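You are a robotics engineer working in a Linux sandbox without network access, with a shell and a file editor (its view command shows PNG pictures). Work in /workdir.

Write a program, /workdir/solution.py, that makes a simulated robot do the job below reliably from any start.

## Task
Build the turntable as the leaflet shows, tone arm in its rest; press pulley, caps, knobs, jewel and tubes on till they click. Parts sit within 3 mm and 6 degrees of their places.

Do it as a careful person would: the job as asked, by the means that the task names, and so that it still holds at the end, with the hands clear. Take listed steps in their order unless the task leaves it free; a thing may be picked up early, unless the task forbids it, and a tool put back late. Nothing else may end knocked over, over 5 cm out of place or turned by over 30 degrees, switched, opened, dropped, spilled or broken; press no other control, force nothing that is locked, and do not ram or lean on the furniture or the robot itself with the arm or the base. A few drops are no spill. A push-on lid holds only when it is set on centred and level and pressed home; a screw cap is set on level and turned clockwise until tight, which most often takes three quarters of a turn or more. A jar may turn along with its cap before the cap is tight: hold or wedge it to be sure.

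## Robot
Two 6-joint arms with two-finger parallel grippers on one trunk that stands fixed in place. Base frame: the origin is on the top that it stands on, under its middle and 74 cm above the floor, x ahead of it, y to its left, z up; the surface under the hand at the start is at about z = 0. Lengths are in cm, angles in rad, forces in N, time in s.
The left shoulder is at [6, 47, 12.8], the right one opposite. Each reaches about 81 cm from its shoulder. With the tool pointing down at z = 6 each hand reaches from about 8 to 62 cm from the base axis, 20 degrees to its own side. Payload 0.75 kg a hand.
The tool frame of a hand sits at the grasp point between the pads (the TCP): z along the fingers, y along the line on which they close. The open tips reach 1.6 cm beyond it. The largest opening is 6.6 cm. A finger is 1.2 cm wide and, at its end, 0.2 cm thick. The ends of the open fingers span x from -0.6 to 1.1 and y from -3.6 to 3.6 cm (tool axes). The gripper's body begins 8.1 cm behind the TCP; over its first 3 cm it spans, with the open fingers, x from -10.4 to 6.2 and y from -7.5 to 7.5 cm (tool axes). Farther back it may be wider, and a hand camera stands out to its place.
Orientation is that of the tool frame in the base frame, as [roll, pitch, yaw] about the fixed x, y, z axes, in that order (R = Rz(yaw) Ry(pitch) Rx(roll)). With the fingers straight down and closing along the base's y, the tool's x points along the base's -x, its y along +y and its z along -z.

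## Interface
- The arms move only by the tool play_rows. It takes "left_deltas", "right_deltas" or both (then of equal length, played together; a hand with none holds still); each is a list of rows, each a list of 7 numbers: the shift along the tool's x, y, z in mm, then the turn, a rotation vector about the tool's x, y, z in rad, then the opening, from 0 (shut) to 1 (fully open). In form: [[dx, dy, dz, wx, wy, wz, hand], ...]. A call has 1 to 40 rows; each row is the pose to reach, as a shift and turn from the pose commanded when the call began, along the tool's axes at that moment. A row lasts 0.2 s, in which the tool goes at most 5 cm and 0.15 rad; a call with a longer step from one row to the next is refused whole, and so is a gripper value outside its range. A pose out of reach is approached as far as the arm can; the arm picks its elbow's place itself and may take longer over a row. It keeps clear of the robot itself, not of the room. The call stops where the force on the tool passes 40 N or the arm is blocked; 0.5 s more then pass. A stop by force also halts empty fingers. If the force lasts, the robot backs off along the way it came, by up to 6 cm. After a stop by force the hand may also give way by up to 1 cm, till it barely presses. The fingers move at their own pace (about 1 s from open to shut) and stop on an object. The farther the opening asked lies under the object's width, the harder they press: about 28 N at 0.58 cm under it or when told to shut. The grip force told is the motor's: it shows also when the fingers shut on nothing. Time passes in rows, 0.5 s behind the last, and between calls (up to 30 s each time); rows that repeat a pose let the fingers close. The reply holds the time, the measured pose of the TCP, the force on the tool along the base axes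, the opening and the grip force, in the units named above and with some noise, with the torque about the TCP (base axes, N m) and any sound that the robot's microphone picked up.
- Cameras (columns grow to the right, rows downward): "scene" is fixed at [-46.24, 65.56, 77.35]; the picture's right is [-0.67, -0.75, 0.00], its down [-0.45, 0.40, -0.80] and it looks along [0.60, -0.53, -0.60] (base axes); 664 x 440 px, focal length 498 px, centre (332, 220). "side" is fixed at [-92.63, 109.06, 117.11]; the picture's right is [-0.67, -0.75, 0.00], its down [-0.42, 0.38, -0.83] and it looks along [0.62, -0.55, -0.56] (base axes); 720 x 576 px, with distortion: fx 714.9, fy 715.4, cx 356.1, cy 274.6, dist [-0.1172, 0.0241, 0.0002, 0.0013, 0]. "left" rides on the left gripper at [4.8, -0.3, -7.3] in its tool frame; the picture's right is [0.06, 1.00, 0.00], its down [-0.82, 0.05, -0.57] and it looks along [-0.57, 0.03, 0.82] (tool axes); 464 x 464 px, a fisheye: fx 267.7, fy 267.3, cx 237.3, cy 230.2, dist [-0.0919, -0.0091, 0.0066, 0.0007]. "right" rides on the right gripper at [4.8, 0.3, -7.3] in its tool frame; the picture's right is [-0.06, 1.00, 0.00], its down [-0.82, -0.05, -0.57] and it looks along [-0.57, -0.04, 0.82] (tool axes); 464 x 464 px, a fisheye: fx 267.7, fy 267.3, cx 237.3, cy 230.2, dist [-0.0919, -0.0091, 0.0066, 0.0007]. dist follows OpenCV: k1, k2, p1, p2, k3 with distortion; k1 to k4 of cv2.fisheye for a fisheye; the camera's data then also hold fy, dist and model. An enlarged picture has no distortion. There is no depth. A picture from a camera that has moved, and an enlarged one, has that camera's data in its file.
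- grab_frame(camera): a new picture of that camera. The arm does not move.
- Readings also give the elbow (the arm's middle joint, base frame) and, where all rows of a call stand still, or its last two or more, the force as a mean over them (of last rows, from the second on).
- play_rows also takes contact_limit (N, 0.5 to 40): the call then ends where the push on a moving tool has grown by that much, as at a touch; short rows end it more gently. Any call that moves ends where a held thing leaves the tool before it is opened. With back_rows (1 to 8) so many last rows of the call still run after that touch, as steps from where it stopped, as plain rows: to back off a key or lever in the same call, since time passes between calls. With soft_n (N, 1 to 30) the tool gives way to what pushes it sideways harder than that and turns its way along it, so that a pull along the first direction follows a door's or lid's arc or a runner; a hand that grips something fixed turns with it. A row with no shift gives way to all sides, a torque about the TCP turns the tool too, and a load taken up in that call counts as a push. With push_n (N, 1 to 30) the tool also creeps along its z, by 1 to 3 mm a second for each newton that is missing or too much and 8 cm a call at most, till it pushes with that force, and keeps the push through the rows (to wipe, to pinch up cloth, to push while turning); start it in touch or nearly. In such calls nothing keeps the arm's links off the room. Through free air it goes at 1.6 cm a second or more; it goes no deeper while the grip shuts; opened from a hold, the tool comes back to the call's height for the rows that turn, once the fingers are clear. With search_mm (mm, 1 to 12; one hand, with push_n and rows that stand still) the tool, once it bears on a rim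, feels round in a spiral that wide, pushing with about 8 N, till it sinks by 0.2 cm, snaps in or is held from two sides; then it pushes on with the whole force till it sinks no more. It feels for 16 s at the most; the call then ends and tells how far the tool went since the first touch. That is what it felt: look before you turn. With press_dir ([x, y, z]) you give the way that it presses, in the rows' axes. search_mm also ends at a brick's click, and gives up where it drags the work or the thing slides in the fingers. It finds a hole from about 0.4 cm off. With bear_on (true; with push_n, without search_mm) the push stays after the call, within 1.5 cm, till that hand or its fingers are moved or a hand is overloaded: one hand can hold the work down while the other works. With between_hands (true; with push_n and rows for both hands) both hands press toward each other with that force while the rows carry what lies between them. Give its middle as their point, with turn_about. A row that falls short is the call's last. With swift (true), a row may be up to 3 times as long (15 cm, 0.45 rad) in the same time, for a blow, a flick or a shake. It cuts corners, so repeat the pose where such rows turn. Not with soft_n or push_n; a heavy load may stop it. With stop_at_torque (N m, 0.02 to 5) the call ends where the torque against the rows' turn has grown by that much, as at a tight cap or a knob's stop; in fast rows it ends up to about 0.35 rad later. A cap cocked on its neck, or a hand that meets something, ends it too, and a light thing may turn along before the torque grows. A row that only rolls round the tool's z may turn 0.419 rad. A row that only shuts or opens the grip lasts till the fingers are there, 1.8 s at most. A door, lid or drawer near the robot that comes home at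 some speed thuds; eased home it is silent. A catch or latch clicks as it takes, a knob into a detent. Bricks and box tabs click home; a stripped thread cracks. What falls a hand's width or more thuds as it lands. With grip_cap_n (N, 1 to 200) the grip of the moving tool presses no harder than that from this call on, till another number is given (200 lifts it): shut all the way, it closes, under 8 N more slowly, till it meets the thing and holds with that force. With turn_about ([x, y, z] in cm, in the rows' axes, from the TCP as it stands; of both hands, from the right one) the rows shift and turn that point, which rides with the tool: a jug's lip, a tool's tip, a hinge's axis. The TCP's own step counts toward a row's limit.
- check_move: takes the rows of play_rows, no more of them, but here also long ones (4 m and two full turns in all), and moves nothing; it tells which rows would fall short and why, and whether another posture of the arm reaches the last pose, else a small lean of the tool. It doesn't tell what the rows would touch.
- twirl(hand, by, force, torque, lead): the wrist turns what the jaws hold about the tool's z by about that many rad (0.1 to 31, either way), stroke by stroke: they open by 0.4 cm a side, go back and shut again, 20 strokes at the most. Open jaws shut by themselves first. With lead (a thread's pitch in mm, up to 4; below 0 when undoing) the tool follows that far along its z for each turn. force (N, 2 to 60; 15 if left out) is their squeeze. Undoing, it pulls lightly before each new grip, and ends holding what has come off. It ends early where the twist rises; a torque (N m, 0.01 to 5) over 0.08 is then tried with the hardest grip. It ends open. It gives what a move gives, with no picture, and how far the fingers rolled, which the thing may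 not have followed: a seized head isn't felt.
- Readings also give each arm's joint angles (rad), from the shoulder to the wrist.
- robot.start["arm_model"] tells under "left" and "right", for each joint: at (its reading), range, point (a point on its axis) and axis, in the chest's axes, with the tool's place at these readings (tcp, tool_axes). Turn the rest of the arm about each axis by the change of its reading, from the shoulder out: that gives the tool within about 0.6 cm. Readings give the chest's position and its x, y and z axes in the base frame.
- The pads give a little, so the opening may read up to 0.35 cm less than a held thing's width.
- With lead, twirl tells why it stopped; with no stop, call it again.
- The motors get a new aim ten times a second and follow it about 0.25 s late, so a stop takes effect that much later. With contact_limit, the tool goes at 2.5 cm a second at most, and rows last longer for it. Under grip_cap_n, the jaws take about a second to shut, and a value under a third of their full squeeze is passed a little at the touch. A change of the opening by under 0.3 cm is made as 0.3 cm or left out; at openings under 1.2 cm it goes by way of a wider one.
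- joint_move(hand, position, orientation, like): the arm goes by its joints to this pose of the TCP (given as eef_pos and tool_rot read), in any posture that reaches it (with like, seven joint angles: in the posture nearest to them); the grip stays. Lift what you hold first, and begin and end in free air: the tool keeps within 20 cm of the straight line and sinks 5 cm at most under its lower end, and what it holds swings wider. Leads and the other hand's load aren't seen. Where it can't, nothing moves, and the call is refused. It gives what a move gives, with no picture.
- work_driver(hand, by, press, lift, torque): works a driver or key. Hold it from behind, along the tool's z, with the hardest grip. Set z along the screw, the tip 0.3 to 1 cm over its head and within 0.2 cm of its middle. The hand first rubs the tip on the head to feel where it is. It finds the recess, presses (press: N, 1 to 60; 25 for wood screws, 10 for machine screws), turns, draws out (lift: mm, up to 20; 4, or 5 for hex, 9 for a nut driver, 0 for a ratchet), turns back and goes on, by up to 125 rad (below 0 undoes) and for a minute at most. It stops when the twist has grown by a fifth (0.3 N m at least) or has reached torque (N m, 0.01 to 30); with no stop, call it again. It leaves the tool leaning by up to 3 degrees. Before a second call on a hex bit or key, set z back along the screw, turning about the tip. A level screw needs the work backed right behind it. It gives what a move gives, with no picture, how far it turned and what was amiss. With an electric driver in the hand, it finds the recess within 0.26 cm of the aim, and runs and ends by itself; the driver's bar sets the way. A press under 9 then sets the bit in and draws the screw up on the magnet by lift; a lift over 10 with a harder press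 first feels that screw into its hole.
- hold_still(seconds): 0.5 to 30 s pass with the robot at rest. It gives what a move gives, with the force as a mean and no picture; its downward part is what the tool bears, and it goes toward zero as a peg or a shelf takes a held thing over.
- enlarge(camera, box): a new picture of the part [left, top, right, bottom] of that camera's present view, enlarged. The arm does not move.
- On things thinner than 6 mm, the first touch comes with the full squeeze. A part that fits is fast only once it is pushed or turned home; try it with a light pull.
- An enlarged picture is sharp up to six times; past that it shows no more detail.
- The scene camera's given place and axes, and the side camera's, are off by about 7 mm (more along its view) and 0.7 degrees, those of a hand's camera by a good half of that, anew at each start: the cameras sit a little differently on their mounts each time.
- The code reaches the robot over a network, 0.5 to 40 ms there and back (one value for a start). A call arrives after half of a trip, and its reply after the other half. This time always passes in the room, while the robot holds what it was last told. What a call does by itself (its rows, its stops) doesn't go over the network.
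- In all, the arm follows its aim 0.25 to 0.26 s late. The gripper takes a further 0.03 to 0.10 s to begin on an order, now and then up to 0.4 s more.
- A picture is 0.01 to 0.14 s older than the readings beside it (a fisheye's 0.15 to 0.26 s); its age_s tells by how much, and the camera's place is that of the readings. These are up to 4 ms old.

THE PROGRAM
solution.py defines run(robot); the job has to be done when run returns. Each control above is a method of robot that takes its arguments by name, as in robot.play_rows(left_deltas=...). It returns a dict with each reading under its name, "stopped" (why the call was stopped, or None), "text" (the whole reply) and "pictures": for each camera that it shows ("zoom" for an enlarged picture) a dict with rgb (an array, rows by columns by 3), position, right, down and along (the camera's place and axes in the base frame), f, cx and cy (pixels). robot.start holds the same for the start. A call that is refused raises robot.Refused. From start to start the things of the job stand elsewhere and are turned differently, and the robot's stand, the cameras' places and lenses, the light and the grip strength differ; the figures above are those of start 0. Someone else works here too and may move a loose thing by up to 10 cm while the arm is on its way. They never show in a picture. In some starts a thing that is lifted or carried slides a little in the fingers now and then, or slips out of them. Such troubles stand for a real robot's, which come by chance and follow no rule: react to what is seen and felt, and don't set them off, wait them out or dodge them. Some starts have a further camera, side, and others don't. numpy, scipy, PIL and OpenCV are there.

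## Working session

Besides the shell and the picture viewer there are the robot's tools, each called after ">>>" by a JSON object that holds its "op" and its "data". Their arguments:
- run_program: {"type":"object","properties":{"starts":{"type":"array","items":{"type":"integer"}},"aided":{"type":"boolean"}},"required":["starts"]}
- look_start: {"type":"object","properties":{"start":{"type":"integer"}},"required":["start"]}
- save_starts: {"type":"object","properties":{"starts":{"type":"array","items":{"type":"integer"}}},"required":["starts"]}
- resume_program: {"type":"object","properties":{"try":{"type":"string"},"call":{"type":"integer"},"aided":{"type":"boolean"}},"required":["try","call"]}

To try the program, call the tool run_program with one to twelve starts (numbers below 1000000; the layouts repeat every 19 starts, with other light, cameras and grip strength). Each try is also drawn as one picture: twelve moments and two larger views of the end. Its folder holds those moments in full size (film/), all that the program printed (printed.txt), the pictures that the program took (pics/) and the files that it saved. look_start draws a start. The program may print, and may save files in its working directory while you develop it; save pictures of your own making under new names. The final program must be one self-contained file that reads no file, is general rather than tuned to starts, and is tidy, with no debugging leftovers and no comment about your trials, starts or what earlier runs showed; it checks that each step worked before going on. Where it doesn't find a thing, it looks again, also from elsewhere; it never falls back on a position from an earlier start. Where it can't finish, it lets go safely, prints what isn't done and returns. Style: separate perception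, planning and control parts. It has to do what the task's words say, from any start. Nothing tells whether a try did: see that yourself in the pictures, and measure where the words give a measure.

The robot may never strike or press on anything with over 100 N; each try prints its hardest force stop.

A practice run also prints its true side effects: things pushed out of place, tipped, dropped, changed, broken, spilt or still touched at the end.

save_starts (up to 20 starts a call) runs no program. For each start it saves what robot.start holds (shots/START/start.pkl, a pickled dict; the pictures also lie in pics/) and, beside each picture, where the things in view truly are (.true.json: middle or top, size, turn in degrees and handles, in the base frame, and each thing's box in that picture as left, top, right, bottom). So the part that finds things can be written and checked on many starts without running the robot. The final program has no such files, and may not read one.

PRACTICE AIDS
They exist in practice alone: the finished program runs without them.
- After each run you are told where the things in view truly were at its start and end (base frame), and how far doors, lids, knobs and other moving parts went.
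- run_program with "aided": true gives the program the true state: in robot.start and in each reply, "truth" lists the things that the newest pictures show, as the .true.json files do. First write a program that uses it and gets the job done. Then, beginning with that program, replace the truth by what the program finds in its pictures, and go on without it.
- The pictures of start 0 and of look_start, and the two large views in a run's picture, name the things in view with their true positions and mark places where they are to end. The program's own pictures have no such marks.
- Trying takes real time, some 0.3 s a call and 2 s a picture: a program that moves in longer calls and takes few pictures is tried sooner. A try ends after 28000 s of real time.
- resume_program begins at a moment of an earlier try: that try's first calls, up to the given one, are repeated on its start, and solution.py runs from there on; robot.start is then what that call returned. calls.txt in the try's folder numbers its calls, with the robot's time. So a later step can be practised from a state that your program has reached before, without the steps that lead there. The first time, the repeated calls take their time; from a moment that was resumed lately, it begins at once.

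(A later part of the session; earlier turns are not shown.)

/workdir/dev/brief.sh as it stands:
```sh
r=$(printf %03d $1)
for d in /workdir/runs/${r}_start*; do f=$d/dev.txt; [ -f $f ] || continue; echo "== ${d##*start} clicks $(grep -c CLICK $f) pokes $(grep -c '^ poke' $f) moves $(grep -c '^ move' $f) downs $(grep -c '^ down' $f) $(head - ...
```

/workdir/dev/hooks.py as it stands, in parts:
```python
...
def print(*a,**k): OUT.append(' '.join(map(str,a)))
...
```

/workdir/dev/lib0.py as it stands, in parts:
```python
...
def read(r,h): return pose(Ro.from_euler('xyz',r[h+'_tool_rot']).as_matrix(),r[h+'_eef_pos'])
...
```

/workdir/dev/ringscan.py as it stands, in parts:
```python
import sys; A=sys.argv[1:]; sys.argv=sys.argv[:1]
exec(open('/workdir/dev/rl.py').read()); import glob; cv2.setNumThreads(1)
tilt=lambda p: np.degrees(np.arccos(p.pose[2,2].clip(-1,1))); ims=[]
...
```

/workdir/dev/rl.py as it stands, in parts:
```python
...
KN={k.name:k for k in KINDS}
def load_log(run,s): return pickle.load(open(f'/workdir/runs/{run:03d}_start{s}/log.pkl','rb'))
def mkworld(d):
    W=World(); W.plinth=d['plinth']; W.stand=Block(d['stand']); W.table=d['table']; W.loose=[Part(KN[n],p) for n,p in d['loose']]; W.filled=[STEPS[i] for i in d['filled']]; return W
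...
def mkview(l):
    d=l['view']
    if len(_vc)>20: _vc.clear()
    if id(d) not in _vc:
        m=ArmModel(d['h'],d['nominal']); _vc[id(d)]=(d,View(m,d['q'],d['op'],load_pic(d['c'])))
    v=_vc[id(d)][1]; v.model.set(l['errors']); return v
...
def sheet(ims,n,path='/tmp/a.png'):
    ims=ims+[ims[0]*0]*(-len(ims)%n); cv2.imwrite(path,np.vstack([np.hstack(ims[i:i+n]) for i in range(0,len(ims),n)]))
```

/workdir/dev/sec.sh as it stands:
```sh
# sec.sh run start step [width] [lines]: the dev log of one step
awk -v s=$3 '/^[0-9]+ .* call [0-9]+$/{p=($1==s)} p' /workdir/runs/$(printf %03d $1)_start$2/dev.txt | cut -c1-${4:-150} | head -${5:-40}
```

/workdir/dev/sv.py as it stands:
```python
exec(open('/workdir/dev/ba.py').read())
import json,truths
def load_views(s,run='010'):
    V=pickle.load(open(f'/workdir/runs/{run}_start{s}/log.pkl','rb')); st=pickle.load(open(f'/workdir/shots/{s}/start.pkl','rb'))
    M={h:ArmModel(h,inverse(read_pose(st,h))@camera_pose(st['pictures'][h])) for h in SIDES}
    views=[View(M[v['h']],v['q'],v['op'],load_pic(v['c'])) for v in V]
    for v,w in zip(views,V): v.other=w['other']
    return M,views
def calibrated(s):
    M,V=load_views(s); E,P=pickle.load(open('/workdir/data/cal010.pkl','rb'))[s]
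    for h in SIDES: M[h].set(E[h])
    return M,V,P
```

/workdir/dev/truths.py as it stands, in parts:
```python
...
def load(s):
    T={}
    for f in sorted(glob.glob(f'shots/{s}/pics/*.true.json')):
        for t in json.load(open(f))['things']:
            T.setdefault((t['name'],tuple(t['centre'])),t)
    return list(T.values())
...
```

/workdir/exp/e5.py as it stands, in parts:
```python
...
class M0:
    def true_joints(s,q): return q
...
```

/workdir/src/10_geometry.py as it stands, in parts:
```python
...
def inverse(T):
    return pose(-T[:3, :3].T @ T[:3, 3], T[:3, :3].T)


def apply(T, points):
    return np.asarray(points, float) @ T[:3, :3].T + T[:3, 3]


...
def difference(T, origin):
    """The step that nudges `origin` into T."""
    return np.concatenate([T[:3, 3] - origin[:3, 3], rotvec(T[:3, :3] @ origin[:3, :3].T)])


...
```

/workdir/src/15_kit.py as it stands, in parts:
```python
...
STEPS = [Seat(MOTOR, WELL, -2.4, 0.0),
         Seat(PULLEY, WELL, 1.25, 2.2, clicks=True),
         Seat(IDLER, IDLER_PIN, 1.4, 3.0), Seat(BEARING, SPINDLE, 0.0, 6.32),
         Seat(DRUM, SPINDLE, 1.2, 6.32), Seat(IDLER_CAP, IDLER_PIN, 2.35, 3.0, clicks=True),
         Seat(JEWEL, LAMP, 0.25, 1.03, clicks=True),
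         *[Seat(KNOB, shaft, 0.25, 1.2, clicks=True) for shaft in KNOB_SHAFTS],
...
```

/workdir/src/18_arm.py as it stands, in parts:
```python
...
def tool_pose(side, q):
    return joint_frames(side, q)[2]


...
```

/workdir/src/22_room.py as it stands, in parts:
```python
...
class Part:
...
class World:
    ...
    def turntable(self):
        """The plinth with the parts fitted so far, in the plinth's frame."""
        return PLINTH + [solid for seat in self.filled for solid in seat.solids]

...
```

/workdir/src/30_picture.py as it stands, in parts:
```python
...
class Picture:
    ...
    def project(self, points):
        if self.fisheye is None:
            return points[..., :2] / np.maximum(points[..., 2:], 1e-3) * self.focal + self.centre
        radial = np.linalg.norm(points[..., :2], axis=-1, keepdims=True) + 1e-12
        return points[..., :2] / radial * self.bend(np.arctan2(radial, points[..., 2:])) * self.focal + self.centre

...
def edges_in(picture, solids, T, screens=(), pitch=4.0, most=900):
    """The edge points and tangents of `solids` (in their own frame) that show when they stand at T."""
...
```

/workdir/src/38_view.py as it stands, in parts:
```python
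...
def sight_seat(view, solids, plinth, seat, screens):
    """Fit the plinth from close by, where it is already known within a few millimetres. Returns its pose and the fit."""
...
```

>>> {"op": "run_program", "data": {"starts": [96,97,98,99,100,101,102,103]}}

```text
start 96: the program ran to its end; ended at 963 s after 497 calls; force stops 0; side effects: none; picture: runs/050_start96/film.png
truly, at the start (base frame, cm): turntable plinth middle [31.6, -2.2, 5.5], turned -92.0 degrees; motor middle [23.4, 26.9, 2.3], turned -127.0 degrees; idler wheel middle [14.6, 2.2, 0.5], turned 172.0 degrees; thrust bearing middle [16.2, 26.1, 0.6], turned -74.0 degrees; drive drum middle [16.9, 35.8, 1.3], turned 58.0 degrees; platter middle [41.1, 33.9, 1.9], turned -103.0 degrees; counterweight middle [8.5, -15.9, 0.7], turned 97.0 degrees; arm rest middle [55.1, -29.8, 2.9], turned -40.0 degrees; arm pillar middle [35.4, -32.4, 2.9], turned 100.0 degrees; capacitor middle [9.5, -20.3, 1.9], turned 125.0 degrees; tone arm middle [24.5, -40.0, 1.6], turned -171.0 degrees; motor pulley middle [8.4, -34.3, 0.7], turned 110.0 degrees; idler cap middle [34.4, -51.9, 0.6], turned 56.0 degrees; spindle cap middle [60.2, -29.2, 0.7], turned -126.0 degrees; lamp jewel middle [44.7, -24.7, 0.7], turned 111.0 degrees; plain knob middle [41.3, -29.6, 0.9], turned 76.0 degrees
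truly, at the end (base frame, cm): turntable plinth middle [31.6, -2.3, 5.5], turned -93.0 degrees; motor middle [32.6, 10.5, 4.5], turned -145.0 degrees; idler wheel middle [34.6, 8.7, 6.5], turned 170.0 degrees; thrust bearing middle [32.4, 4.7, 5.2], turned -93.0 degrees; drive drum middle [32.4, 4.7, 7.0], turned 25.0 degrees; platter middle [32.4, 4.7, 8.1], turned -151.0 degrees; counterweight middle [40.1, -8.8, 11.0], turned 21.0 degrees; arm rest middle [27.8, -8.3, 7.5], turned 88.0 degrees; arm pillar middle [36.8, -8.7, 7.5], turned 127.0 degrees; capacitor middle [40.3, -3.9, 6.5], turned 152.0 degrees; tone arm middle [31.3, -8.5, 10.1], turned -92.0 degrees; motor pulley middle [32.6, 10.5, 6.5], turned 152.0 degrees; spindle cap middle [32.4, 4.7, 10.8], turned -149.0 degrees; lamp jewel middle [22.5, -3.7, 5.5], turned 168.0 degrees; plain knob middle [24.0, 13.0, 5.7], turned 134.0 degrees; plain knob middle [22.8, -15.7, 5.7], turned -66.0 degrees
The turntable is built.

start 97: the program ran to its end; ended at 982 s after 545 calls; force stops 0; side effects: none; picture: runs/050_start97/film.png
truly, at the start (base frame, cm): turntable plinth middle [31.1, -3.8, 5.5], turned -91.0 degrees; motor middle [16.2, 38.2, 2.3], turned 115.0 degrees; idler wheel middle [30.5, 29.4, 0.5], turned 177.0 degrees; thrust bearing middle [17.0, 27.1, 0.6], turned 73.0 degrees; drive drum middle [29.9, 49.8, 1.3], turned -73.0 degrees; platter middle [44.4, 30.3, 1.9], turned -6.0 degrees; counterweight middle [13.4, -3.9, 0.7], turned -110.0 degrees; arm rest middle [33.7, -53.2, 2.9], turned -1.0 degrees; arm pillar middle [19.6, -28.1, 2.9], turned 175.0 degrees; capacitor middle [22.5, -34.9, 1.9], turned -19.0 degrees; tone arm middle [34.2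, -24.4, 1.6], turned -91.0 degrees; motor pulley middle [31.7, -38.0, 0.7], turned -148.0 degrees; idler cap middle [36.3, -44.9, 0.6], turned -105.0 degrees; spindle cap middle [37.7, -40.7, 0.7], turned 90.0 degrees; lamp jewel middle [30.2, -46.5, 0.7], turned -111.0 degrees; plain knob middle [38.2, -31.0, 0.9], turned 41.0 degrees
truly, at the end (base frame, cm): turntable plinth middle [31.1, -3.8, 5.5], turned -91.0 degrees; motor middle [31.8, 9.0, 4.5], turned 98.0 degrees; idler wheel middle [33.6, 7.4, 6.5], turned 131.0 degrees; thrust bearing middle [31.6, 3.2, 5.2], turned 58.0 degrees; drive drum middle [31.7, 3.2, 7.0], turned -149.0 degrees; platter middle [31.7, 3.2, 8.1], turned -53.0 degrees; counterweight middle [39.8, -10.1, 11.0], turned -172.0 degrees; arm rest middle [27.5, -10.0, 7.5], turned 89.0 degrees; arm pillar middle [36.5, -10.0, 7.5], turned 157.0 degrees; capacitor middle [39.9, -5.1, 6.5], turned -5.0 degrees; tone arm middle [31.0, -10.0, 10.1], turned -91.0 degrees; motor pulley middle [31.8, 9.0, 6.5], turned 50.0 degrees; idler cap middle [33.7, 7.3, 7.5], turned -61.0 degrees; spindle cap middle [31.7, 3.2, 10.8], turned 133.0 degrees; lamp jewel middle [22.0, -5.4, 5.5], turned -24.0 degrees; plain knob middle [27.1, -17.5, 5.7], turned 71.0 degrees
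The turntable is built.

start 98: the program ran to its end; ended at 1109 s after 559 calls; force stops 0; side effects: none; picture: runs/050_start98/film.png
truly, at the start (base frame, cm): turntable plinth middle [30.0, 13.2, 5.5], turned -88.0 degrees; motor middle [13.0, 11.6, 2.3], turned -114.0 degrees; idler wheel middle [8.5, 35.1, 0.5], turned -22.0 degrees; thrust bearing middle [13.9, 69.9, 0.6], turned 71.0 degrees; drive drum middle [10.0, 26.0, 1.3], turned -65.0 degrees; platter middle [32.1, 55.2, 1.9], turned 12.0 degrees; counterweight middle [28.1, -16.4, 0.7], turned -57.0 degrees; arm rest middle [36.4, -10.7, 2.9], turned -108.0 degrees; arm pillar middle [17.4, -35.7, 2.9], turned -147.0 degrees; capacitor middle [43.6, -11.9, 1.9], turned 98.0 degrees; tone arm middle [22.1, -7.5, 1.6], turned -93.0 degrees; motor pulley middle [34.5, -17.0, 0.7], turned 150.0 degrees; idler cap middle [54.2, -16.2, 0.6], turned 130.0 degrees; spindle cap middle [15.7, -27.4, 0.7], turned -48.0 degrees; lamp jewel middle [20.0, -22.0, 0.7], turned 141.0 degrees; plain knob middle [8.4, 4.4, 0.9], turned 167.0 degrees
truly, at the end (base frame, cm): turntable plinth middle [30.0, 13.1, 5.5], turned -88.0 degrees; motor middle [30.1, 25.9, 4.5], turned -98.0 degrees; idler wheel middle [32.1, 24.3, 6.5], turned 55.0 degrees; thrust bearing middle [30.3, 20.1, 5.2], turned -62.0 degrees; drive drum middle [30.3, 20.1, 7.0], turned -64.0 degrees; platter middle [30.3, 20.1, 8.1], turned -46.0 degrees; counterweight middle [39.0, 7.3, 11.0], turned -98.0 degrees; arm rest middle [26.7, 6.7, 7.5], turned -88.0 degrees; arm pillar middle [35.7, 7.0, 7.5], turned 110.0 degrees; capacitor middle [38.8, 12.2, 6.5], turned 130.0 degrees; tone arm middle [30.2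, 6.7, 10.1], turned -87.0 degrees; motor pulley middle [30.1, 25.9, 6.5], turned -177.0 degrees; idler cap middle [32.1, 24.3, 7.5], turned -107.0 degrees; spindle cap middle [30.3, 20.1, 10.8], turned -150.0 degrees; lamp jewel middle [21.1, 11.0, 5.5], turned 113.0 degrees; plain knob middle [21.3, 27.7, 5.7], turned 124.0 degrees
The turntable is built.

start 99: the program ran to its end; ended at 1047 s after 550 calls; force stops 0; side effects: none; picture: runs/050_start99/film.png
truly, at the start (base frame, cm): turntable plinth middle [32.3, 10.2, 5.5], turned -91.0 degrees; motor middle [19.8, 53.1, 2.3], turned 27.0 degrees; idler wheel middle [16.9, 30.5, 0.5], turned 99.0 degrees; thrust bearing middle [16.6, 60.0, 0.6], turned -35.0 degrees; drive drum middle [27.1, 42.6, 1.3], turned -82.0 degrees; platter middle [48.2, 42.0, 1.9], turned 177.0 degrees; counterweight middle [14.1, -2.9, 0.7], turned -59.0 degrees; arm rest middle [44.5, -18.7, 2.9], turned 179.0 degrees; arm pillar middle [9.8, -24.6, 2.9], turned -119.0 degrees; capacitor middle [14.6, -33.2, 1.9], turned -85.0 degrees; tone arm middle [32.7, -18.3, 1.6], turned 56.0 degrees; motor pulley middle [37.2, -33.5, 0.7], turned -163.0 degrees; idler cap middle [16.2, -20.5, 0.6], turned -30.0 degrees; spindle cap middle [13.0, -16.1, 0.7], turned 110.0 degrees; lamp jewel middle [23.7, -48.3, 0.7], turned -19.0 degrees; plain knob middle [48.9, -13.1, 0.9], turned 180.0 degrees
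truly, at the end (base frame, cm): turntable plinth middle [32.2, 10.1, 5.5], turned -92.0 degrees; motor middle [33.1, 22.9, 4.5], turned -66.0 degrees; idler wheel middle [35.0, 21.2, 6.5], turned 83.0 degrees; thrust bearing middle [32.9, 17.2, 5.2], turned -155.0 degrees; drive drum middle [32.9, 17.1, 7.0], turned -144.0 degrees; platter middle [32.9, 17.1, 8.1], turned 129.0 degrees; counterweight middle [40.9, 3.7, 11.0], turned -1.0 degrees; arm rest middle [28.6, 4.0, 7.5], turned -92.0 degrees; arm pillar middle [37.6, 3.8, 7.5], turned 149.0 degrees; capacitor middle [41.0, 8.7, 6.5], turned -87.0 degrees; tone arm middle [32.1, 4.0, 10.1], turned -92.0 degrees; motor pulley middle [33.1, 22.9, 6.5], turned -89.0 degrees; idler cap middle [35.0, 21.2, 7.5], turned -31.0 degrees; spindle cap middle [32.9, 17.1, 10.8], turned 157.0 degrees; lamp jewel middle [23.2, 8.6, 5.5], turned -6.0 degrees; plain knob middle [23.7, -3.4, 5.7], turned 118.0 degrees
The turntable is built.

start 100: the program ran to its end; ended at 1134 s after 631 calls; force stops 0; side effects: none; picture: runs/050_start100/film.png
truly, at the start (base frame, cm): turntable plinth middle [31.7, -4.7, 5.5], turned -160.0 degrees; motor middle [8.3, 34.5, 2.3], turned -125.0 degrees; idler wheel middle [27.0, 43.7, 0.5], turned -177.0 degrees; thrust bearing middle [15.7, 22.9, 0.6], turned -32.0 degrees; drive drum middle [42.2, 45.4, 1.3], turned 101.0 degrees; platter middle [34.7, 26.2, 1.9], turned -82.0 degrees; counterweight middle [33.5, -43.6, 0.7], turned -118.0 degrees; arm rest middle [26.4, -49.7, 2.9], turned 9.0 degrees; arm pillar middle [27.7, -56.2, 2.9], turned -79.0 degrees; capacitor middle [33.0, -32.3, 1.9], turned 84.0 degrees; tone arm middle [33.5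, -23.8, 1.6], turned -90.0 degrees; motor pulley middle [20.8, -43.2, 0.7], turned -142.0 degrees; idler cap middle [21.8, -54.8, 0.6], turned -118.0 degrees; spindle cap middle [31.3, -27.7, 0.7], turned -153.0 degrees; lamp jewel middle [40.8, -41.5, 0.7], turned 120.0 degrees; plain knob middle [45.7, -32.6, 0.9], turned -56.0 degrees
truly, at the end (base frame, cm): turntable plinth middle [31.7, -4.8, 5.5], turned -160.0 degrees; motor middle [43.8, -0.9, 4.5], turned 59.0 degrees; idler wheel middle [42.9, -3.3, 6.5], turned -84.0 degrees; thrust bearing middle [38.5, -2.9, 5.2], turned 170.0 degrees; drive drum middle [38.4, -2.9, 7.0], turned 45.0 degrees; platter middle [38.4, -2.8, 8.1], turned -109.0 degrees; counterweight middle [28.8, -15.2, 11.0], turned -24.0 degrees; arm rest middle [24.6, -3.6, 7.5], turned 20.0 degrees; arm pillar middle [27.7, -12.1, 7.5], turned 16.0 degrees; capacitor middle [33.5, -13.5, 6.5], turned 102.0 degrees; tone arm middle [25.9, -6.9, 10.1], turned -160.0 degrees; motor pulley middle [43.8, -0.9, 6.5], turned -78.0 degrees; spindle cap middle [38.4, -2.9, 10.8], turned -32.0 degrees; lamp jewel middle [26.9, 3.1, 5.5], turned -172.0 degrees; plain knob middle [17.4, -5.9, 5.7], turned 8.0 degrees; plain knob middle [42.9, 8.1, 5.7], turned 77.0 degrees
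The turntable is built.

start 101: the program ran to its end; ended at 962 s after 532 calls; force stops 0; side effects: none; picture: runs/050_start101/film.png
truly, at the start (base frame, cm): turntable plinth middle [27.7, 1.6, 5.5], turned -90.0 degrees; motor middle [43.7, 4.3, 2.3], turned -121.0 degrees; idler wheel middle [45.0, 21.0, 0.5], turned -161.0 degrees; thrust bearing middle [12.7, 17.6, 0.6], turned 155.0 degrees; drive drum middle [20.2, 45.6, 1.3], turned 72.0 degrees; platter middle [51.9, 36.8, 1.9], turned -78.0 degrees; counterweight middle [22.3, -29.3, 0.7], turned 117.0 degrees; arm rest middle [23.3, -55.6, 2.9], turned -122.0 degrees; arm pillar middle [35.4, -59.1, 2.9], turned 58.0 degrees; capacitor middle [46.6, -31.2, 1.9], turned 40.0 degrees; tone arm middle [22.4, -19.5, 1.6], turned -92.0 degrees; motor pulley middle [24.8, -34.2, 0.7], turned 94.0 degrees; idler cap middle [44.4, -53.2, 0.6], turned -165.0 degrees; spindle cap middle [27.1, -25.7, 0.7], turned -121.0 degrees; lamp jewel middle [23.1, -49.6, 0.7], turned 137.0 degrees; plain knob middle [34.7, -27.3, 0.9], turned -105.0 degrees
truly, at the end (base frame, cm): turntable plinth middle [27.7, 1.6, 5.5], turned -90.0 degrees; motor middle [28.2, 14.3, 4.5], turned -136.0 degrees; idler wheel middle [30.1, 12.8, 6.5], turned 154.0 degrees; thrust bearing middle [28.2, 8.5, 5.2], turned 170.0 degrees; drive drum middle [28.1, 8.6, 7.0], turned -3.0 degrees; platter middle [28.2, 8.6, 8.1], turned -124.0 degrees; counterweight middle [36.5, -4.6, 11.0], turned 89.0 degrees; arm rest middle [24.3, -4.7, 7.5], turned -90.0 degrees; arm pillar middle [33.2, -4.6, 7.5], turned 135.0 degrees; capacitor middle [36.5, 0.5, 6.5], turned 85.0 degrees; tone arm middle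 [27.7, -4.6, 10.1], turned -90.0 degrees; motor pulley middle [28.2, 14.3, 6.5], turned 139.0 degrees; spindle cap middle [28.2, 8.6, 10.8], turned -121.0 degrees; lamp jewel middle [18.7, -0.3, 5.5], turned -117.0 degrees; plain knob middle [24.0, -12.3, 5.7], turned -76.0 degrees; plain knob middle [19.3, 16.4, 5.7], turned 75.0 degrees
The turntable is built.

start 102: the program ran to its end; ended at 1041 s after 549 calls; force stops 0; side effects: none; picture: runs/050_start102/film.png
truly, at the start (base frame, cm): turntable plinth middle [32.0, 8.0, 5.5], turned -90.0 degrees; motor middle [21.1, 49.0, 2.3], turned -122.0 degrees; idler wheel middle [12.6, 26.1, 0.5], turned -95.0 degrees; thrust bearing middle [18.6, 40.3, 0.6], turned 65.0 degrees; drive drum middle [10.9, 18.4, 1.3], turned -74.0 degrees; platter middle [40.6, 44.0, 1.9], turned 41.0 degrees; counterweight middle [12.7, -26.4, 0.7], turned -100.0 degrees; arm rest middle [17.9, -3.0, 2.9], turned -141.0 degrees; arm pillar middle [24.4, -15.4, 2.9], turned -176.0 degrees; capacitor middle [55.7, -27.4, 1.9], turned -103.0 degrees; tone arm middle [45.8, 3.4, 1.6], turned -180.0 degrees; motor pulley middle [9.9, 12.3, 0.7], turned 38.0 degrees; idler cap middle [43.1, -30.7, 0.6], turned -44.0 degrees; spindle cap middle [10.6, -17.9, 0.7], turned -53.0 degrees; lamp jewel middle [15.8, -16.5, 0.7], turned -109.0 degrees; plain knob middle [33.2, -19.3, 0.9], turned 51.0 degrees
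truly, at the end (base frame, cm): turntable plinth middle [32.0, 7.9, 5.5], turned -90.0 degrees; motor middle [32.5, 20.7, 4.5], turned 163.0 degrees; idler wheel middle [34.5, 19.0, 6.5], turned -95.0 degrees; drive drum middle [32.5, 14.9, 7.0], turned -74.0 degrees; platter middle [32.5, 15.0, 8.1], turned -4.0 degrees; counterweight middle [40.8, 1.7, 11.0], turned 154.0 degrees; arm rest middle [28.4, 1.7, 7.5], turned -90.0 degrees; arm pillar middle [37.5, 1.7, 7.5], turned -176.0 degrees; capacitor middle [40.8, 6.8, 6.5], turned -13.0 degrees; tone arm middle [32.0, 1.8, 10.1], turned -91.0 degrees; motor pulley middle [32.5, 20.7, 6.5], turned 81.0 degrees; spindle cap middle [32.5, 14.9, 10.8], turned -23.0 degrees; lamp jewel middle [23.0, 6.2, 5.5], turned 145.0 degrees; plain knob middle [28.2, -5.9, 5.7], turned 67.0 degrees; plain knob middle [23.7, 22.9, 5.7], turned -2.0 degrees; plain knob middle [23.8, -5.8, 5.7], turned 75.0 degrees
The turntable is built.

start 103: the program ran to its end; ended at 980 s after 551 calls; force stops 1, the hardest at 40 N; side effects: none; picture: runs/050_start103/film.png
truly, at the start (base frame, cm): turntable plinth middle [25.2, 0.2, 5.5], turned 180.0 degrees; motor middle [25.6, 17.2, 2.3], turned 148.0 degrees; idler wheel middle [16.5, 25.7, 0.5], turned 45.0 degrees; thrust bearing middle [3.2, 28.1, 0.6], turned 14.0 degrees; drive drum middle [20.4, 55.2, 1.3], turned -24.0 degrees; platter middle [34.4, 36.6, 1.9], turned 154.0 degrees; counterweight middle [13.6, -24.5, 0.7], turned -68.0 degrees; arm rest middle [24.5, -23.9, 2.9], turned 179.0 degrees; arm pillar middle [20.7, -42.3, 2.9], turned -117.0 degrees; capacitor middle [31.4, -23.8, 1.9], turned 173.0 degrees; tone arm middle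 [34.3, -14.8, 1.6], turned -91.0 degrees; motor pulley middle [42.2, -32.0, 0.7], turned 38.0 degrees; idler cap middle [35.1, -29.4, 0.6], turned -49.0 degrees; spindle cap middle [35.4, -35.4, 0.7], turned 122.0 degrees; lamp jewel middle [26.9, -20.0, 0.7], turned -102.0 degrees; plain knob middle [42.4, -20.4, 0.9], turned 162.0 degrees
truly, at the end (base frame, cm): turntable plinth middle [25.2, 0.1, 5.5], turned -180.0 degrees; motor middle [38.0, -0.3, 4.5], turned 118.0 degrees; thrust bearing middle [32.2, -0.3, 5.2], turned 60.0 degrees; drive drum middle [32.2, -0.4, 7.0], turned -113.0 degrees; platter middle [32.1, -0.3, 8.1], turned 80.0 degrees; counterweight middle [18.9, -8.7, 11.0], turned -67.0 degrees; arm rest middle [19.0, 3.7, 7.5], turned -180.0 degrees; arm pillar middle [19.0, -5.4, 7.5], turned -58.0 degrees; capacitor middle [24.0, -8.7, 6.5], turned -171.0 degrees; tone arm middle [19.0, 0.1, 10.1], turned 180.0 degrees; motor pulley middle [38.0, -0.3, 6.5], turned 73.0 degrees; idler cap middle [36.3, -2.3, 7.5], turned -93.0 degrees; spindle cap middle [32.2, -0.3, 10.8], turned 79.0 degrees; lamp jewel middle [23.4, 9.1, 5.5], turned -101.0 degrees; plain knob middle [11.4, 3.9, 5.7], turned -151.0 degrees; plain knob middle [11.4, 8.3, 5.7], turned 108.0 degrees
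The turntable is built.
```

```bash
cd /workdir; bash dev/brief.sh 50; grep -B8 -A5 "force on" runs/050_start103/dev.txt | cut -c1-330
```

```text
== 100 clicks 10 pokes 1 moves 25 downs 27 20 -> [] calls 56
   ! 69 insert stopped in row 6 (left hand): the held thing left the tool; the commanded pose is now the  None
motor: the left hand does not hold the part; trying again
   jump left 72 [-0.17, -0.32, -0.73, -0.01, 0.22, 0.02]
 search find_again ['motor'] -> [] calls 12
 search find_again ['motor pulley'] -> [] calls 9
thrust bearing: it does not go onto its seat; trying again
 search find_again ['thrust bearing'] -> [] calls 10
== 101 clicks 10 pokes 2 moves 24 downs 20 20 -> [] calls 55
== 102 clicks 10 pokes 1 moves 27 downs 21 20 -> [] calls 56
 search find_again ['platter'] -> [] calls 9
== 103 clicks 10 pokes 7 moves 20 downs 20 20 -> [] calls 55
   ! 113 press_home stopped in row 2 (left hand): the force on the tool passed its limit at 40 N (the readings
   jump left 115 [-0.02, -0.48, 0.02, -0.03, -0.22, -0.23]
   jump left 468 [-0.29, -1.52, 0.66, 0.12, -0.9, 0.0]
== 96 clicks 10 pokes 3 moves 21 downs 20 20 -> [] calls 72
   jump right 193 [0.2, -1.57, 0.35, 0.06, -0.68, 0.33]
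== 97 clicks 10 pokes 5 moves 23 downs 20 20 -> [] calls 56
 search find_again ['platter'] -> [] calls 9
   jump right 512 [0.25, -0.82, -0.55, 0.12, 0.19, -0.17]
== 98 clicks 10 pokes 2 moves 27 downs 20 20 -> [] calls 64
== 99 clicks 10 pokes 3 moves 25 downs 20 20 -> [] calls 58
 search find_again ['idler cap'] -> [] calls 10
1 motor pulley call 78
 move  right 0 12 up seat [43.0, -31.24, 0.71] cost 1.52 cpu 0
 hover 0.74 [43.37, -31.31, 0.73]
 held 0.54 [-0.07, 0.01, -0.07] [0.0, 0.0, -0.0]
 down [0.02, 0.01, 1.3] [0.37] [0.04, 0.01]
 press 0,0,2 (4,1,37)  -4,-3,5 (2,-5,3)  0,2,15 (5,-6,-2)  5,7,20 (4,-12,-21)  5,7,1 (4,-8,-24)  
 after 0.58 0.22 [0.02, -0.02, 0.03] [1.0, 1.0, -0.0]
 poke Poke(side='left', hold=Hold(width=0.0, height=0.0, spin=0, frame=None, risk=0.0, endwise=False, slope=0.28), tilt=12)
   ! 113 press_home stopped in row 2 (left hand): the force on the tool passed its limit at 40 N (the readings None
 press 4,-5,3 (7,-17,22)  5,-8,10 (8,-15,18)  3,-6,12 (6,-7,12)  2,-5,19 (4,-5,9)  3,-6,22 (4,-6,9)  5,-7,28 (3,-5,7)  3,-6,28 (3,-5,9)  -3,4,0 (-13,-3,19)  
   jump left 115 [-0.02, -0.48, 0.02, -0.03, -0.22, -0.23]
 after 0.76 0.07 [0.02, 0.06, 0.35] [-0.0, -0.0, 0.0]
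 poke Poke(side='right', hold=Hold(width=0.0, height=0.0, spin=0, frame=None, risk=0.0, endwise=False, slope=0.28), tilt=12)
 press 1,3,5 (6,8,24)  -1,-2,9 (-1,0,24)  3,5,14 (-6,1,14) snap 0,0,1 (-3,6,11)  CLICK
```

View /workdir/runs/050_start103/film.png

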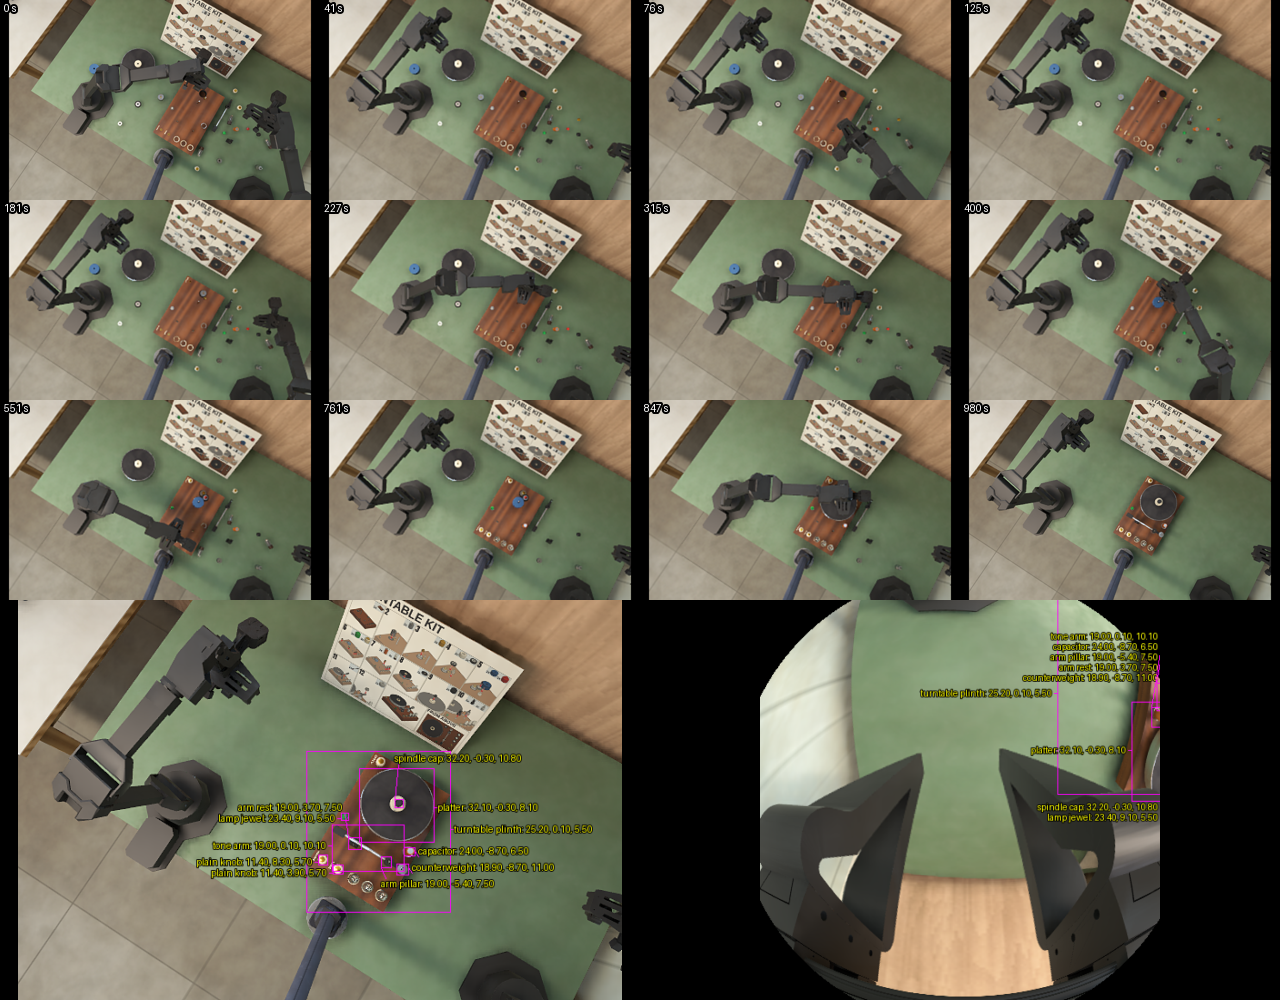

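```bash
cd /workdir; bash dev/sec.sh 50 100 3 170 40; python3 - <<'E'
exec(open('/workdir/dev/rl.py').read())
L=load_log(50,100)
ims=[]
for l in L:
    if l['what']=='look' and l['step']==3 and l['phase'] in('insert','pick'):
        d=l['view']; im=cv2.imdecode(d['c']['png'],1)
        print(l['n'],l.get('phase'),d['h'],np.degrees(d['q']).round(0),end=' ')
        if l['phase']=='insert' and l['load']:
            v=mkview(l); W=mkworld(l['world']); load=Part(KN[l['load'][0]],l['load'][1]); scr=[v.hand,(load.solids,inverse(v.model.camera))]
            P,f=sight_seat(v,W.turntable(),W.plinth,STEPS[3],scr); print(round(f.support,2),difference(P@STEPS[3].pose,W.plinth@STEPS[3].pose).round(3),end='')
            b=inverse(v.camera)@P
            for u in v.picture.project(apply(b,edges_in(v.picture,W.turntable(),b,scr)[0])): cv2.circle(im,tuple(u.round().astype(int).tolist()),0,(0,255,255),-1)
        print(); cv2.putText(im,str(l['n']),(5,20),0,.7,(0,0,255),2); ims.append(im)
sheet([cv2.resize(i,None,fx=1.5,fy=1.5) for i in (ims[1],ims[2],ims[-2],ims[-1])],2)
E
```

```text
3 thrust bearing call 161
 move  left 0 12 up seat [16.16, 22.96, 0.6] cost 1.53 cpu 0
 hover 0.75 [16.17, 22.95, 0.59]
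 held 0.6 [-0.08, 0.0, -0.07] [0.0, -0.0, -0.0]
 down [0.0, -0.06, 6.87] [6.16, 6.31] [-0.03, 0.33]
 held 0.61 [0.0, 0.0, -0.01] [0.0, -0.0, -0.0]
 down [0.0, -0.06, 6.81] [6.13, 6.3] [0.3, 0.37]
 held 0.61 [0.0, -0.0, -0.01] [-0.0, -0.0, 0.0]
 down [-0.03, 0.0, 6.75] [6.22, 6.08, 6.32] [-0.14, 0.24]
 held 0.6 [-0.0, 0.0, 0.01] [0.0, 0.0, -0.0]
 down [-0.03, -0.02, 6.85] [6.05, 6.32] [-0.05, 0.3]
 held 0.6 [-0.0, -0.0, -0.0] [0.0, -0.0, -0.0]
 down [-0.02, 0.01, 6.83] [6.17, 6.38] [0.07, 0.26]
 held 0.6 [0.0, 0.0, 0.0] [0.0, 0.0, -0.0]
 down [-0.06, 0.0, 6.82] [6.09, 6.29] [0.29, 0.45]
 held 0.61 [-0.0, -0.0, 0.0] [0.0, -0.0, -0.0]
 down [0.07, 0.0, 6.92] [6.11, 6.32] [0.09, 0.4]
thrust bearing: it does not go onto its seat; trying again
 held 0.6 [-0.01, -0.0, 0.01] [0.0, -0.0, -0.0]
  hint thrust bearing t0 [16.3, 22.8, 0.6]  e0.48 c0.99 g0.96=0.69 call 229
  verdict 1 thrust bearing t0 [16.3, 22.8, 0.7]  0.75 0.29 call 232
  verdict 2 thrust bearing t0 [16.1, 22.6, 0.6]  0.76 0.27 call 236
 search find_again ['thrust bearing'] -> [] calls 10
 move  left 0 -12 up seat [16.08, 22.58, 0.59] cost 1.67 cpu 5
 hover 0.7 [16.27, 22.81, 0.63]
 held 0.48 [0.01, 0.0, -0.02] [0.0, 1.0, 0.0]
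 down [0.12, -0.05, 6.69] [5.87, 4.32, 3.16, 1.95, 0.44, 0.05] [0.02, -0.01]
 press 5,-8,0 (2,-1,5)  0,1,8 (4,-1,-1)  4,-7,1 (4,-2,-1)  
 after 0.62 0.67 NONE
 after 0.63 0.0 [0.02, 0.01, 0.07] [-1.0, -0.0, 0.0]
163 pick left [-66. -13. 143.  -0.  40. -13.] 
168 insert left [-55.  47.  33.  -2.  89.  -3.] 0.55 [-0.013 -0.021  0.05   0.003 -0.001  0.001]
177 insert left [-56.  47.  34.  -2.  89.  -4.] 0.56 [ 0.005 -0.028  0.064  0.002 -0.001  0.001]
183 insert left [-55.  47.  34.  -2.  89.  -3.] 0.55 [ 0.018 -0.018  0.064  0.003 -0.     0.001]
190 insert left [-55.  47.  34.  -2.  89.  -3.] 0.55 [ 0.014 -0.021  0.072  0.002  0.     0.   ]
200 insert left [-55.  47.  34.  -2.  89.  -3.] 0.55 [-0.008 -0.036  0.079  0.002  0.001  0.002]
206 insert left [-56.  47.  34.  -2.  89.  -3.] 0.57 [ 0.009 -0.048  0.074  0.002 -0.001  0.001]
212 insert left [-55.  47.  34.  -3.  89.  -3.] 0.55 [ 0.025 -0.045  0.031  0.002 -0.     0.002]
239 pick left [-67.   3. 125.  -1.  66.   3.] 
244 insert left [-58.  47.  35.   4.  90. 145.] 0.63 [-0.056  0.016  0.049 -0.002 -0.003 -0.   ]
260 insert left [-58.  46.  44.   4.  82. 144.] 
```

View /tmp/a.png

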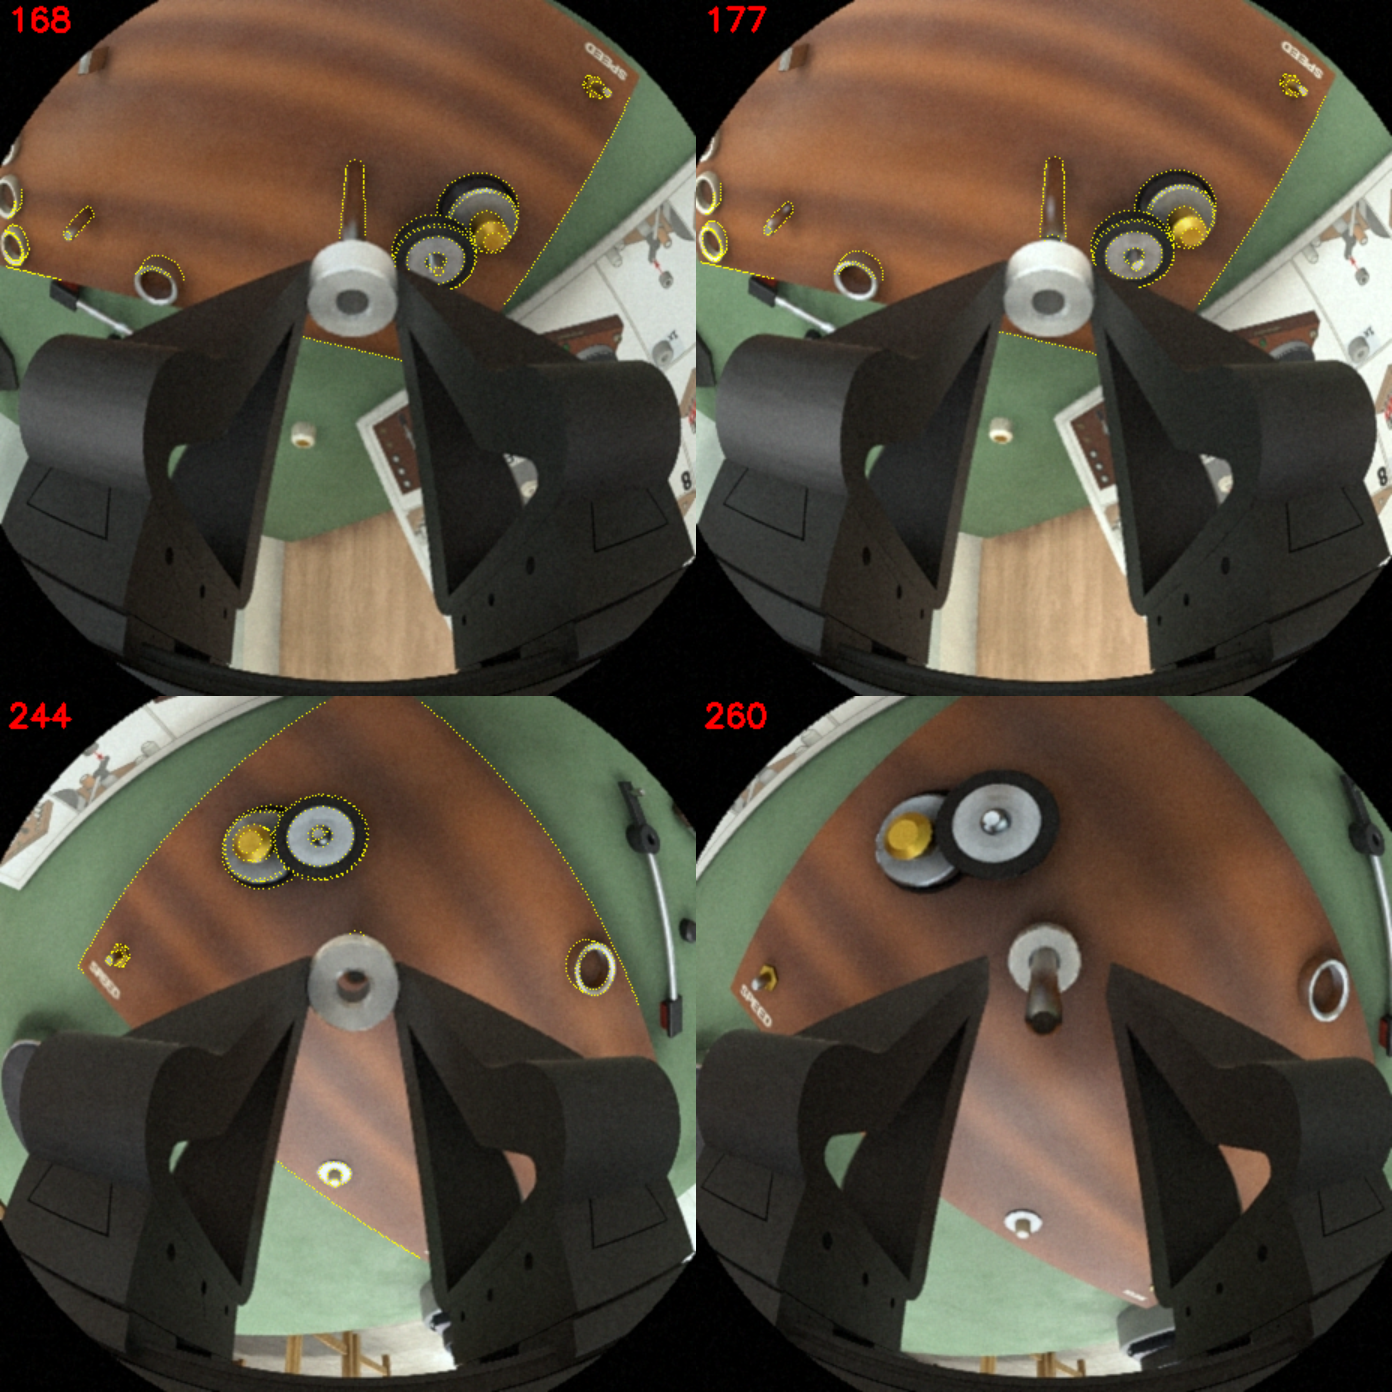

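```bash
cd /workdir; python3 - <<'E'
exec(open('/workdir/dev/rl.py').read())
L=load_log(50,100); C=pickle.load(open('/workdir/runs/050_start100/calls.pkl','rb'))
l=next(l for l in L if l['n']==177 and l['what']=='look'); v=mkview(l); W=mkworld(l['world']); home=W.plinth@STEPS[3].pose
np.set_printoptions(suppress=True,linewidth=200)
for i in range(166,200):
    c=C[i]
    if 'read' not in c: print(i+1,c['name']); continue
    T=tool_pose('left',v.model.true_joints(c['read']))@l['load'][1]
    print(i+1,c['phase'],(T-home)[:3,3].round(2),np.degrees(c['read'][:5]).round(2),np.degrees(c['aim2']-c['read'])[:5].round(2),c['F'])
E
sed -n '/^def posture_cost/,/^@/p' src/55_moves.py; cat src/18_arm.py | sed -n '/^def gravity_load/,$p'
```

```text
167 insert [ 0.11 -0.13  7.39] [-55.43  47.47  33.47  -2.36  89.33] [ 0.18 -1.16  1.06 -0.08 -0.78] [1.0, -2.8, 2.7]
168 grab_frame
169 insert [0.01 0.06 6.96] [-55.4   46.09  36.9   -2.4   87.22] [ 0.15 -2.46  0.41 -0.03 -0.67] [11.7, -15.8, 3.0]
170 insert [-0.06  0.07  6.3 ] [-55.49  46.13  38.05  -2.32  86.39] [-0.25 -0.49 -0.74 -0.12  0.17] [3.2, -5.2, 3.2]
171 insert [ 0.03 -0.13  6.83] [-55.49  46.67  36.06  -2.42  87.43] [-0.25 -1.03 -0.14 -0.01 -0.64] [-9.1, 14.4, -3.4]
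172 insert [-0.01 -0.08  6.92] [-55.49  46.44  36.31  -2.42  87.4 ] [-0.25 -2.82  0.99 -0.01 -0.85] [11.3, -16.5, 3.5]
173 slide_down [-0.11  0.02  6.21] [-55.57  45.19  40.06  -2.29  84.69] [-0.17 -1.92 -0.17 -0.15 -0.24] [4.8, -6.5, -0.3]
174 slide_down [-0.05  0.3   6.36] [-55.49  45.38  39.31  -1.94  85.87] [-0.24 -1.54  0.18 -0.19 -0.59] [2.6, -2.5, -0.3]
175 insert [-0.13  0.31  6.39] [-55.51  45.25  39.5   -2.05  85.86] [-0.02 -1.42 -0.64  0.22 -0.25] [-6.1, 8.1, -4.6]
176 insert [ 0.06 -0.23  7.65] [-55.51  47.07  33.77  -2.44  88.96] [ 0.22 -0.77 -0.63 -0.05 -0.26] [-10.7, 13.3, -3.1]
177 grab_frame
178 insert [ 0.01 -0.09  6.86] [-55.43  46.08  37.13  -2.55  86.69] [ 0.15 -2.22 -0.3   0.07  0.18] [10.6, -16.4, 3.5]
179 slide_down [ 0.13 -0.01  6.18] [-55.44  45.64  39.28  -2.14  84.9 ] [ 0.16 -2.18  0.11  0.05 -0.22] [3.5, -6.9, 0.4]
180 slide_down [0.31 0.33 6.35] [-55.28  45.55  39.06  -1.7   85.62] [-0.46 -1.5   0.06 -0.41 -0.1 ] [9.9, -12.3, 5.6]
181 insert [0.25 0.31 6.51] [-55.29  45.75  38.38  -1.82  86.21] [-0.02 -1.76  0.23  0.23 -0.86] [-7.3, 9.9, -4.6]
182 insert [ 0.17 -0.06  7.6 ] [-55.38  46.9   34.18  -2.29  88.85] [-0.27 -0.6  -1.04 -0.19 -0.07] [-9.2, 14.5, -5.5]
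183 grab_frame
184 insert [-0.01 -0.02  6.8 ] [-55.46  46.16  37.08  -2.41  86.92] [-0.22 -2.16 -0.39 -0.08  0.07] [10.9, -17.0, 2.8]
185 slide_down [ 0.01 -0.09  6.26] [-55.48  46.    38.42  -2.4   85.62] [-0.2  -2.47  0.83 -0.08 -0.78] [9.3, -12.2, 2.5]
186 slide_down [-0.01  0.03  6.13] [-55.56  45.92  38.79  -2.07  85.61] [-0.15 -1.75 -0.05 -0.04  0.21] [10.4, -13.5, 3.1]
187 slide_down [-0.11  0.22  6.37] [-55.67  45.56  38.98  -1.73  86.04] [-0.04 -1.18  0.31 -0.44 -0.41] [-0.3, 1.0, 0.8]
188 insert [-0.12  0.16  6.84] [-55.62  45.57  38.08  -1.95  86.68] [-0.09 -1.57  0.45  0.33 -0.9 ] [-9.0, 12.7, -4.3]
189 insert [ 0.19 -0.26  7.66] [-55.48  47.02  33.9   -2.27  88.62] [ 0.22 -0.71 -0.76 -0.22  0.16] [1.1, -2.1, 2.4]
190 grab_frame
191 insert [ 0.09 -0.13  6.9 ] [-55.38  46.39  36.49  -2.58  87.  ] [ 0.2  -2.25 -0.11  0.15  0.05] [11.7, -15.9, 2.6]
192 insert [ 0.25 -0.05  6.87] [-55.39  46.77  35.81  -2.07  87.47] [ 0.21 -0.65 -0.83 -0.1  -0.19] [-9.7, 15.0, -4.7]
193 insert [0.05 0.05 6.93] [-55.35  46.38  36.4   -2.49  87.54] [ 0.18 -2.27 -0.02  0.01 -0.26] [10.3, -14.2, 2.5]
194 insert [ 0.19 -0.17  6.88] [-55.36  46.84  35.67  -2.46  87.41] [ 0.2  -0.72 -0.69 -0.02 -0.35] [-10.0, 14.2, -4.8]
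195 insert [ 0.11 -0.04  6.91] [-55.36  46.57  36.1   -2.45  87.48] [ 0.19 -2.47  0.28 -0.03 -0.42] [11.2, -16.8, 3.3]
196 slide_down [ 0.09 -0.01  6.12] [-55.37  45.68  39.32  -2.43  84.92] [ 0.2  -1.98 -0.28 -0.05 -0.01] [6.4, -8.3, 0.5]
197 slide_down [0.09 0.27 6.38] [-55.33  45.79  38.51  -2.14  86.25] [-0.27 -1.55  0.39 -0.03 -0.73] [-2.0, 3.0, 0.1]
198 insert [0.08 0.3  6.57] [-55.32  45.75  38.23  -2.15  86.57] [-0.05 -1.51 -0.17  0.11 -0.59] [-7.4, 10.4, -3.3]
199 insert [ 0.2  -0.09  7.55] [-55.37  47.27  33.56  -2.3   89.22] [-0.28 -0.96 -0.43 -0.09 -0.37] [-9.8, 13.2, -4.3]
200 grab_frame
def posture_cost(q):
    """Small for joints that are well within their limits, an elbow that is bent and a hand that is not rolled far."""
    margin = np.minimum(q - JOINT_LOW, JOINT_HIGH - q)
    return float(3 * (np.maximum(0.3 - margin, 0) ** 2).sum() + 6 * max(0.98 - q[2], 0.0) ** 2 + 0.02 * q[5] ** 2)


@dataclass
def gravity_load(side, q):
    """Roughly the torque (N m) that the arm's own weight puts on each joint."""
    axes, points, tool = joint_frames(side, q)
    shoulder, elbow, wrist = points[1:4]
    links = [(0.8, shoulder + 0.65 * (elbow - shoulder), 2), (0.9, (elbow + wrist) / 2, 3),
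             (1.0, wrist + 8 * tool[:3, 2] - 0.5 * tool[:3, 0], 6)]
    load = np.zeros(6)
    for mass, centre, joints in links:
        lever = centre - points[:joints]
        load[:joints] += 0.0981 * mass * (axes[:joints, 1] * lever[:, 0] - axes[:joints, 0] * lever[:, 1])
    return load


def wind_up(side, q, force, point):
    """How far each joint's aim must lead it for the hand to push with this force at this point."""
    axes, points, _ = joint_frames(side, q)
    return np.cross(axes, (point - points) / 100) @ force / JOINT_STIFFNESS


def hand_down(position, heading, tilt=0.0):
    """A tool pose with the fingers down, the camera looking towards `heading`, and the tips swung that way."""
    return pose(position, rot_z(heading) @ rot_y(math.pi - tilt))


def heading_to(side, point):
    return math.atan2(point[1] - SHOULDER[side][1], point[0] - SHOULDER[side][0])
```

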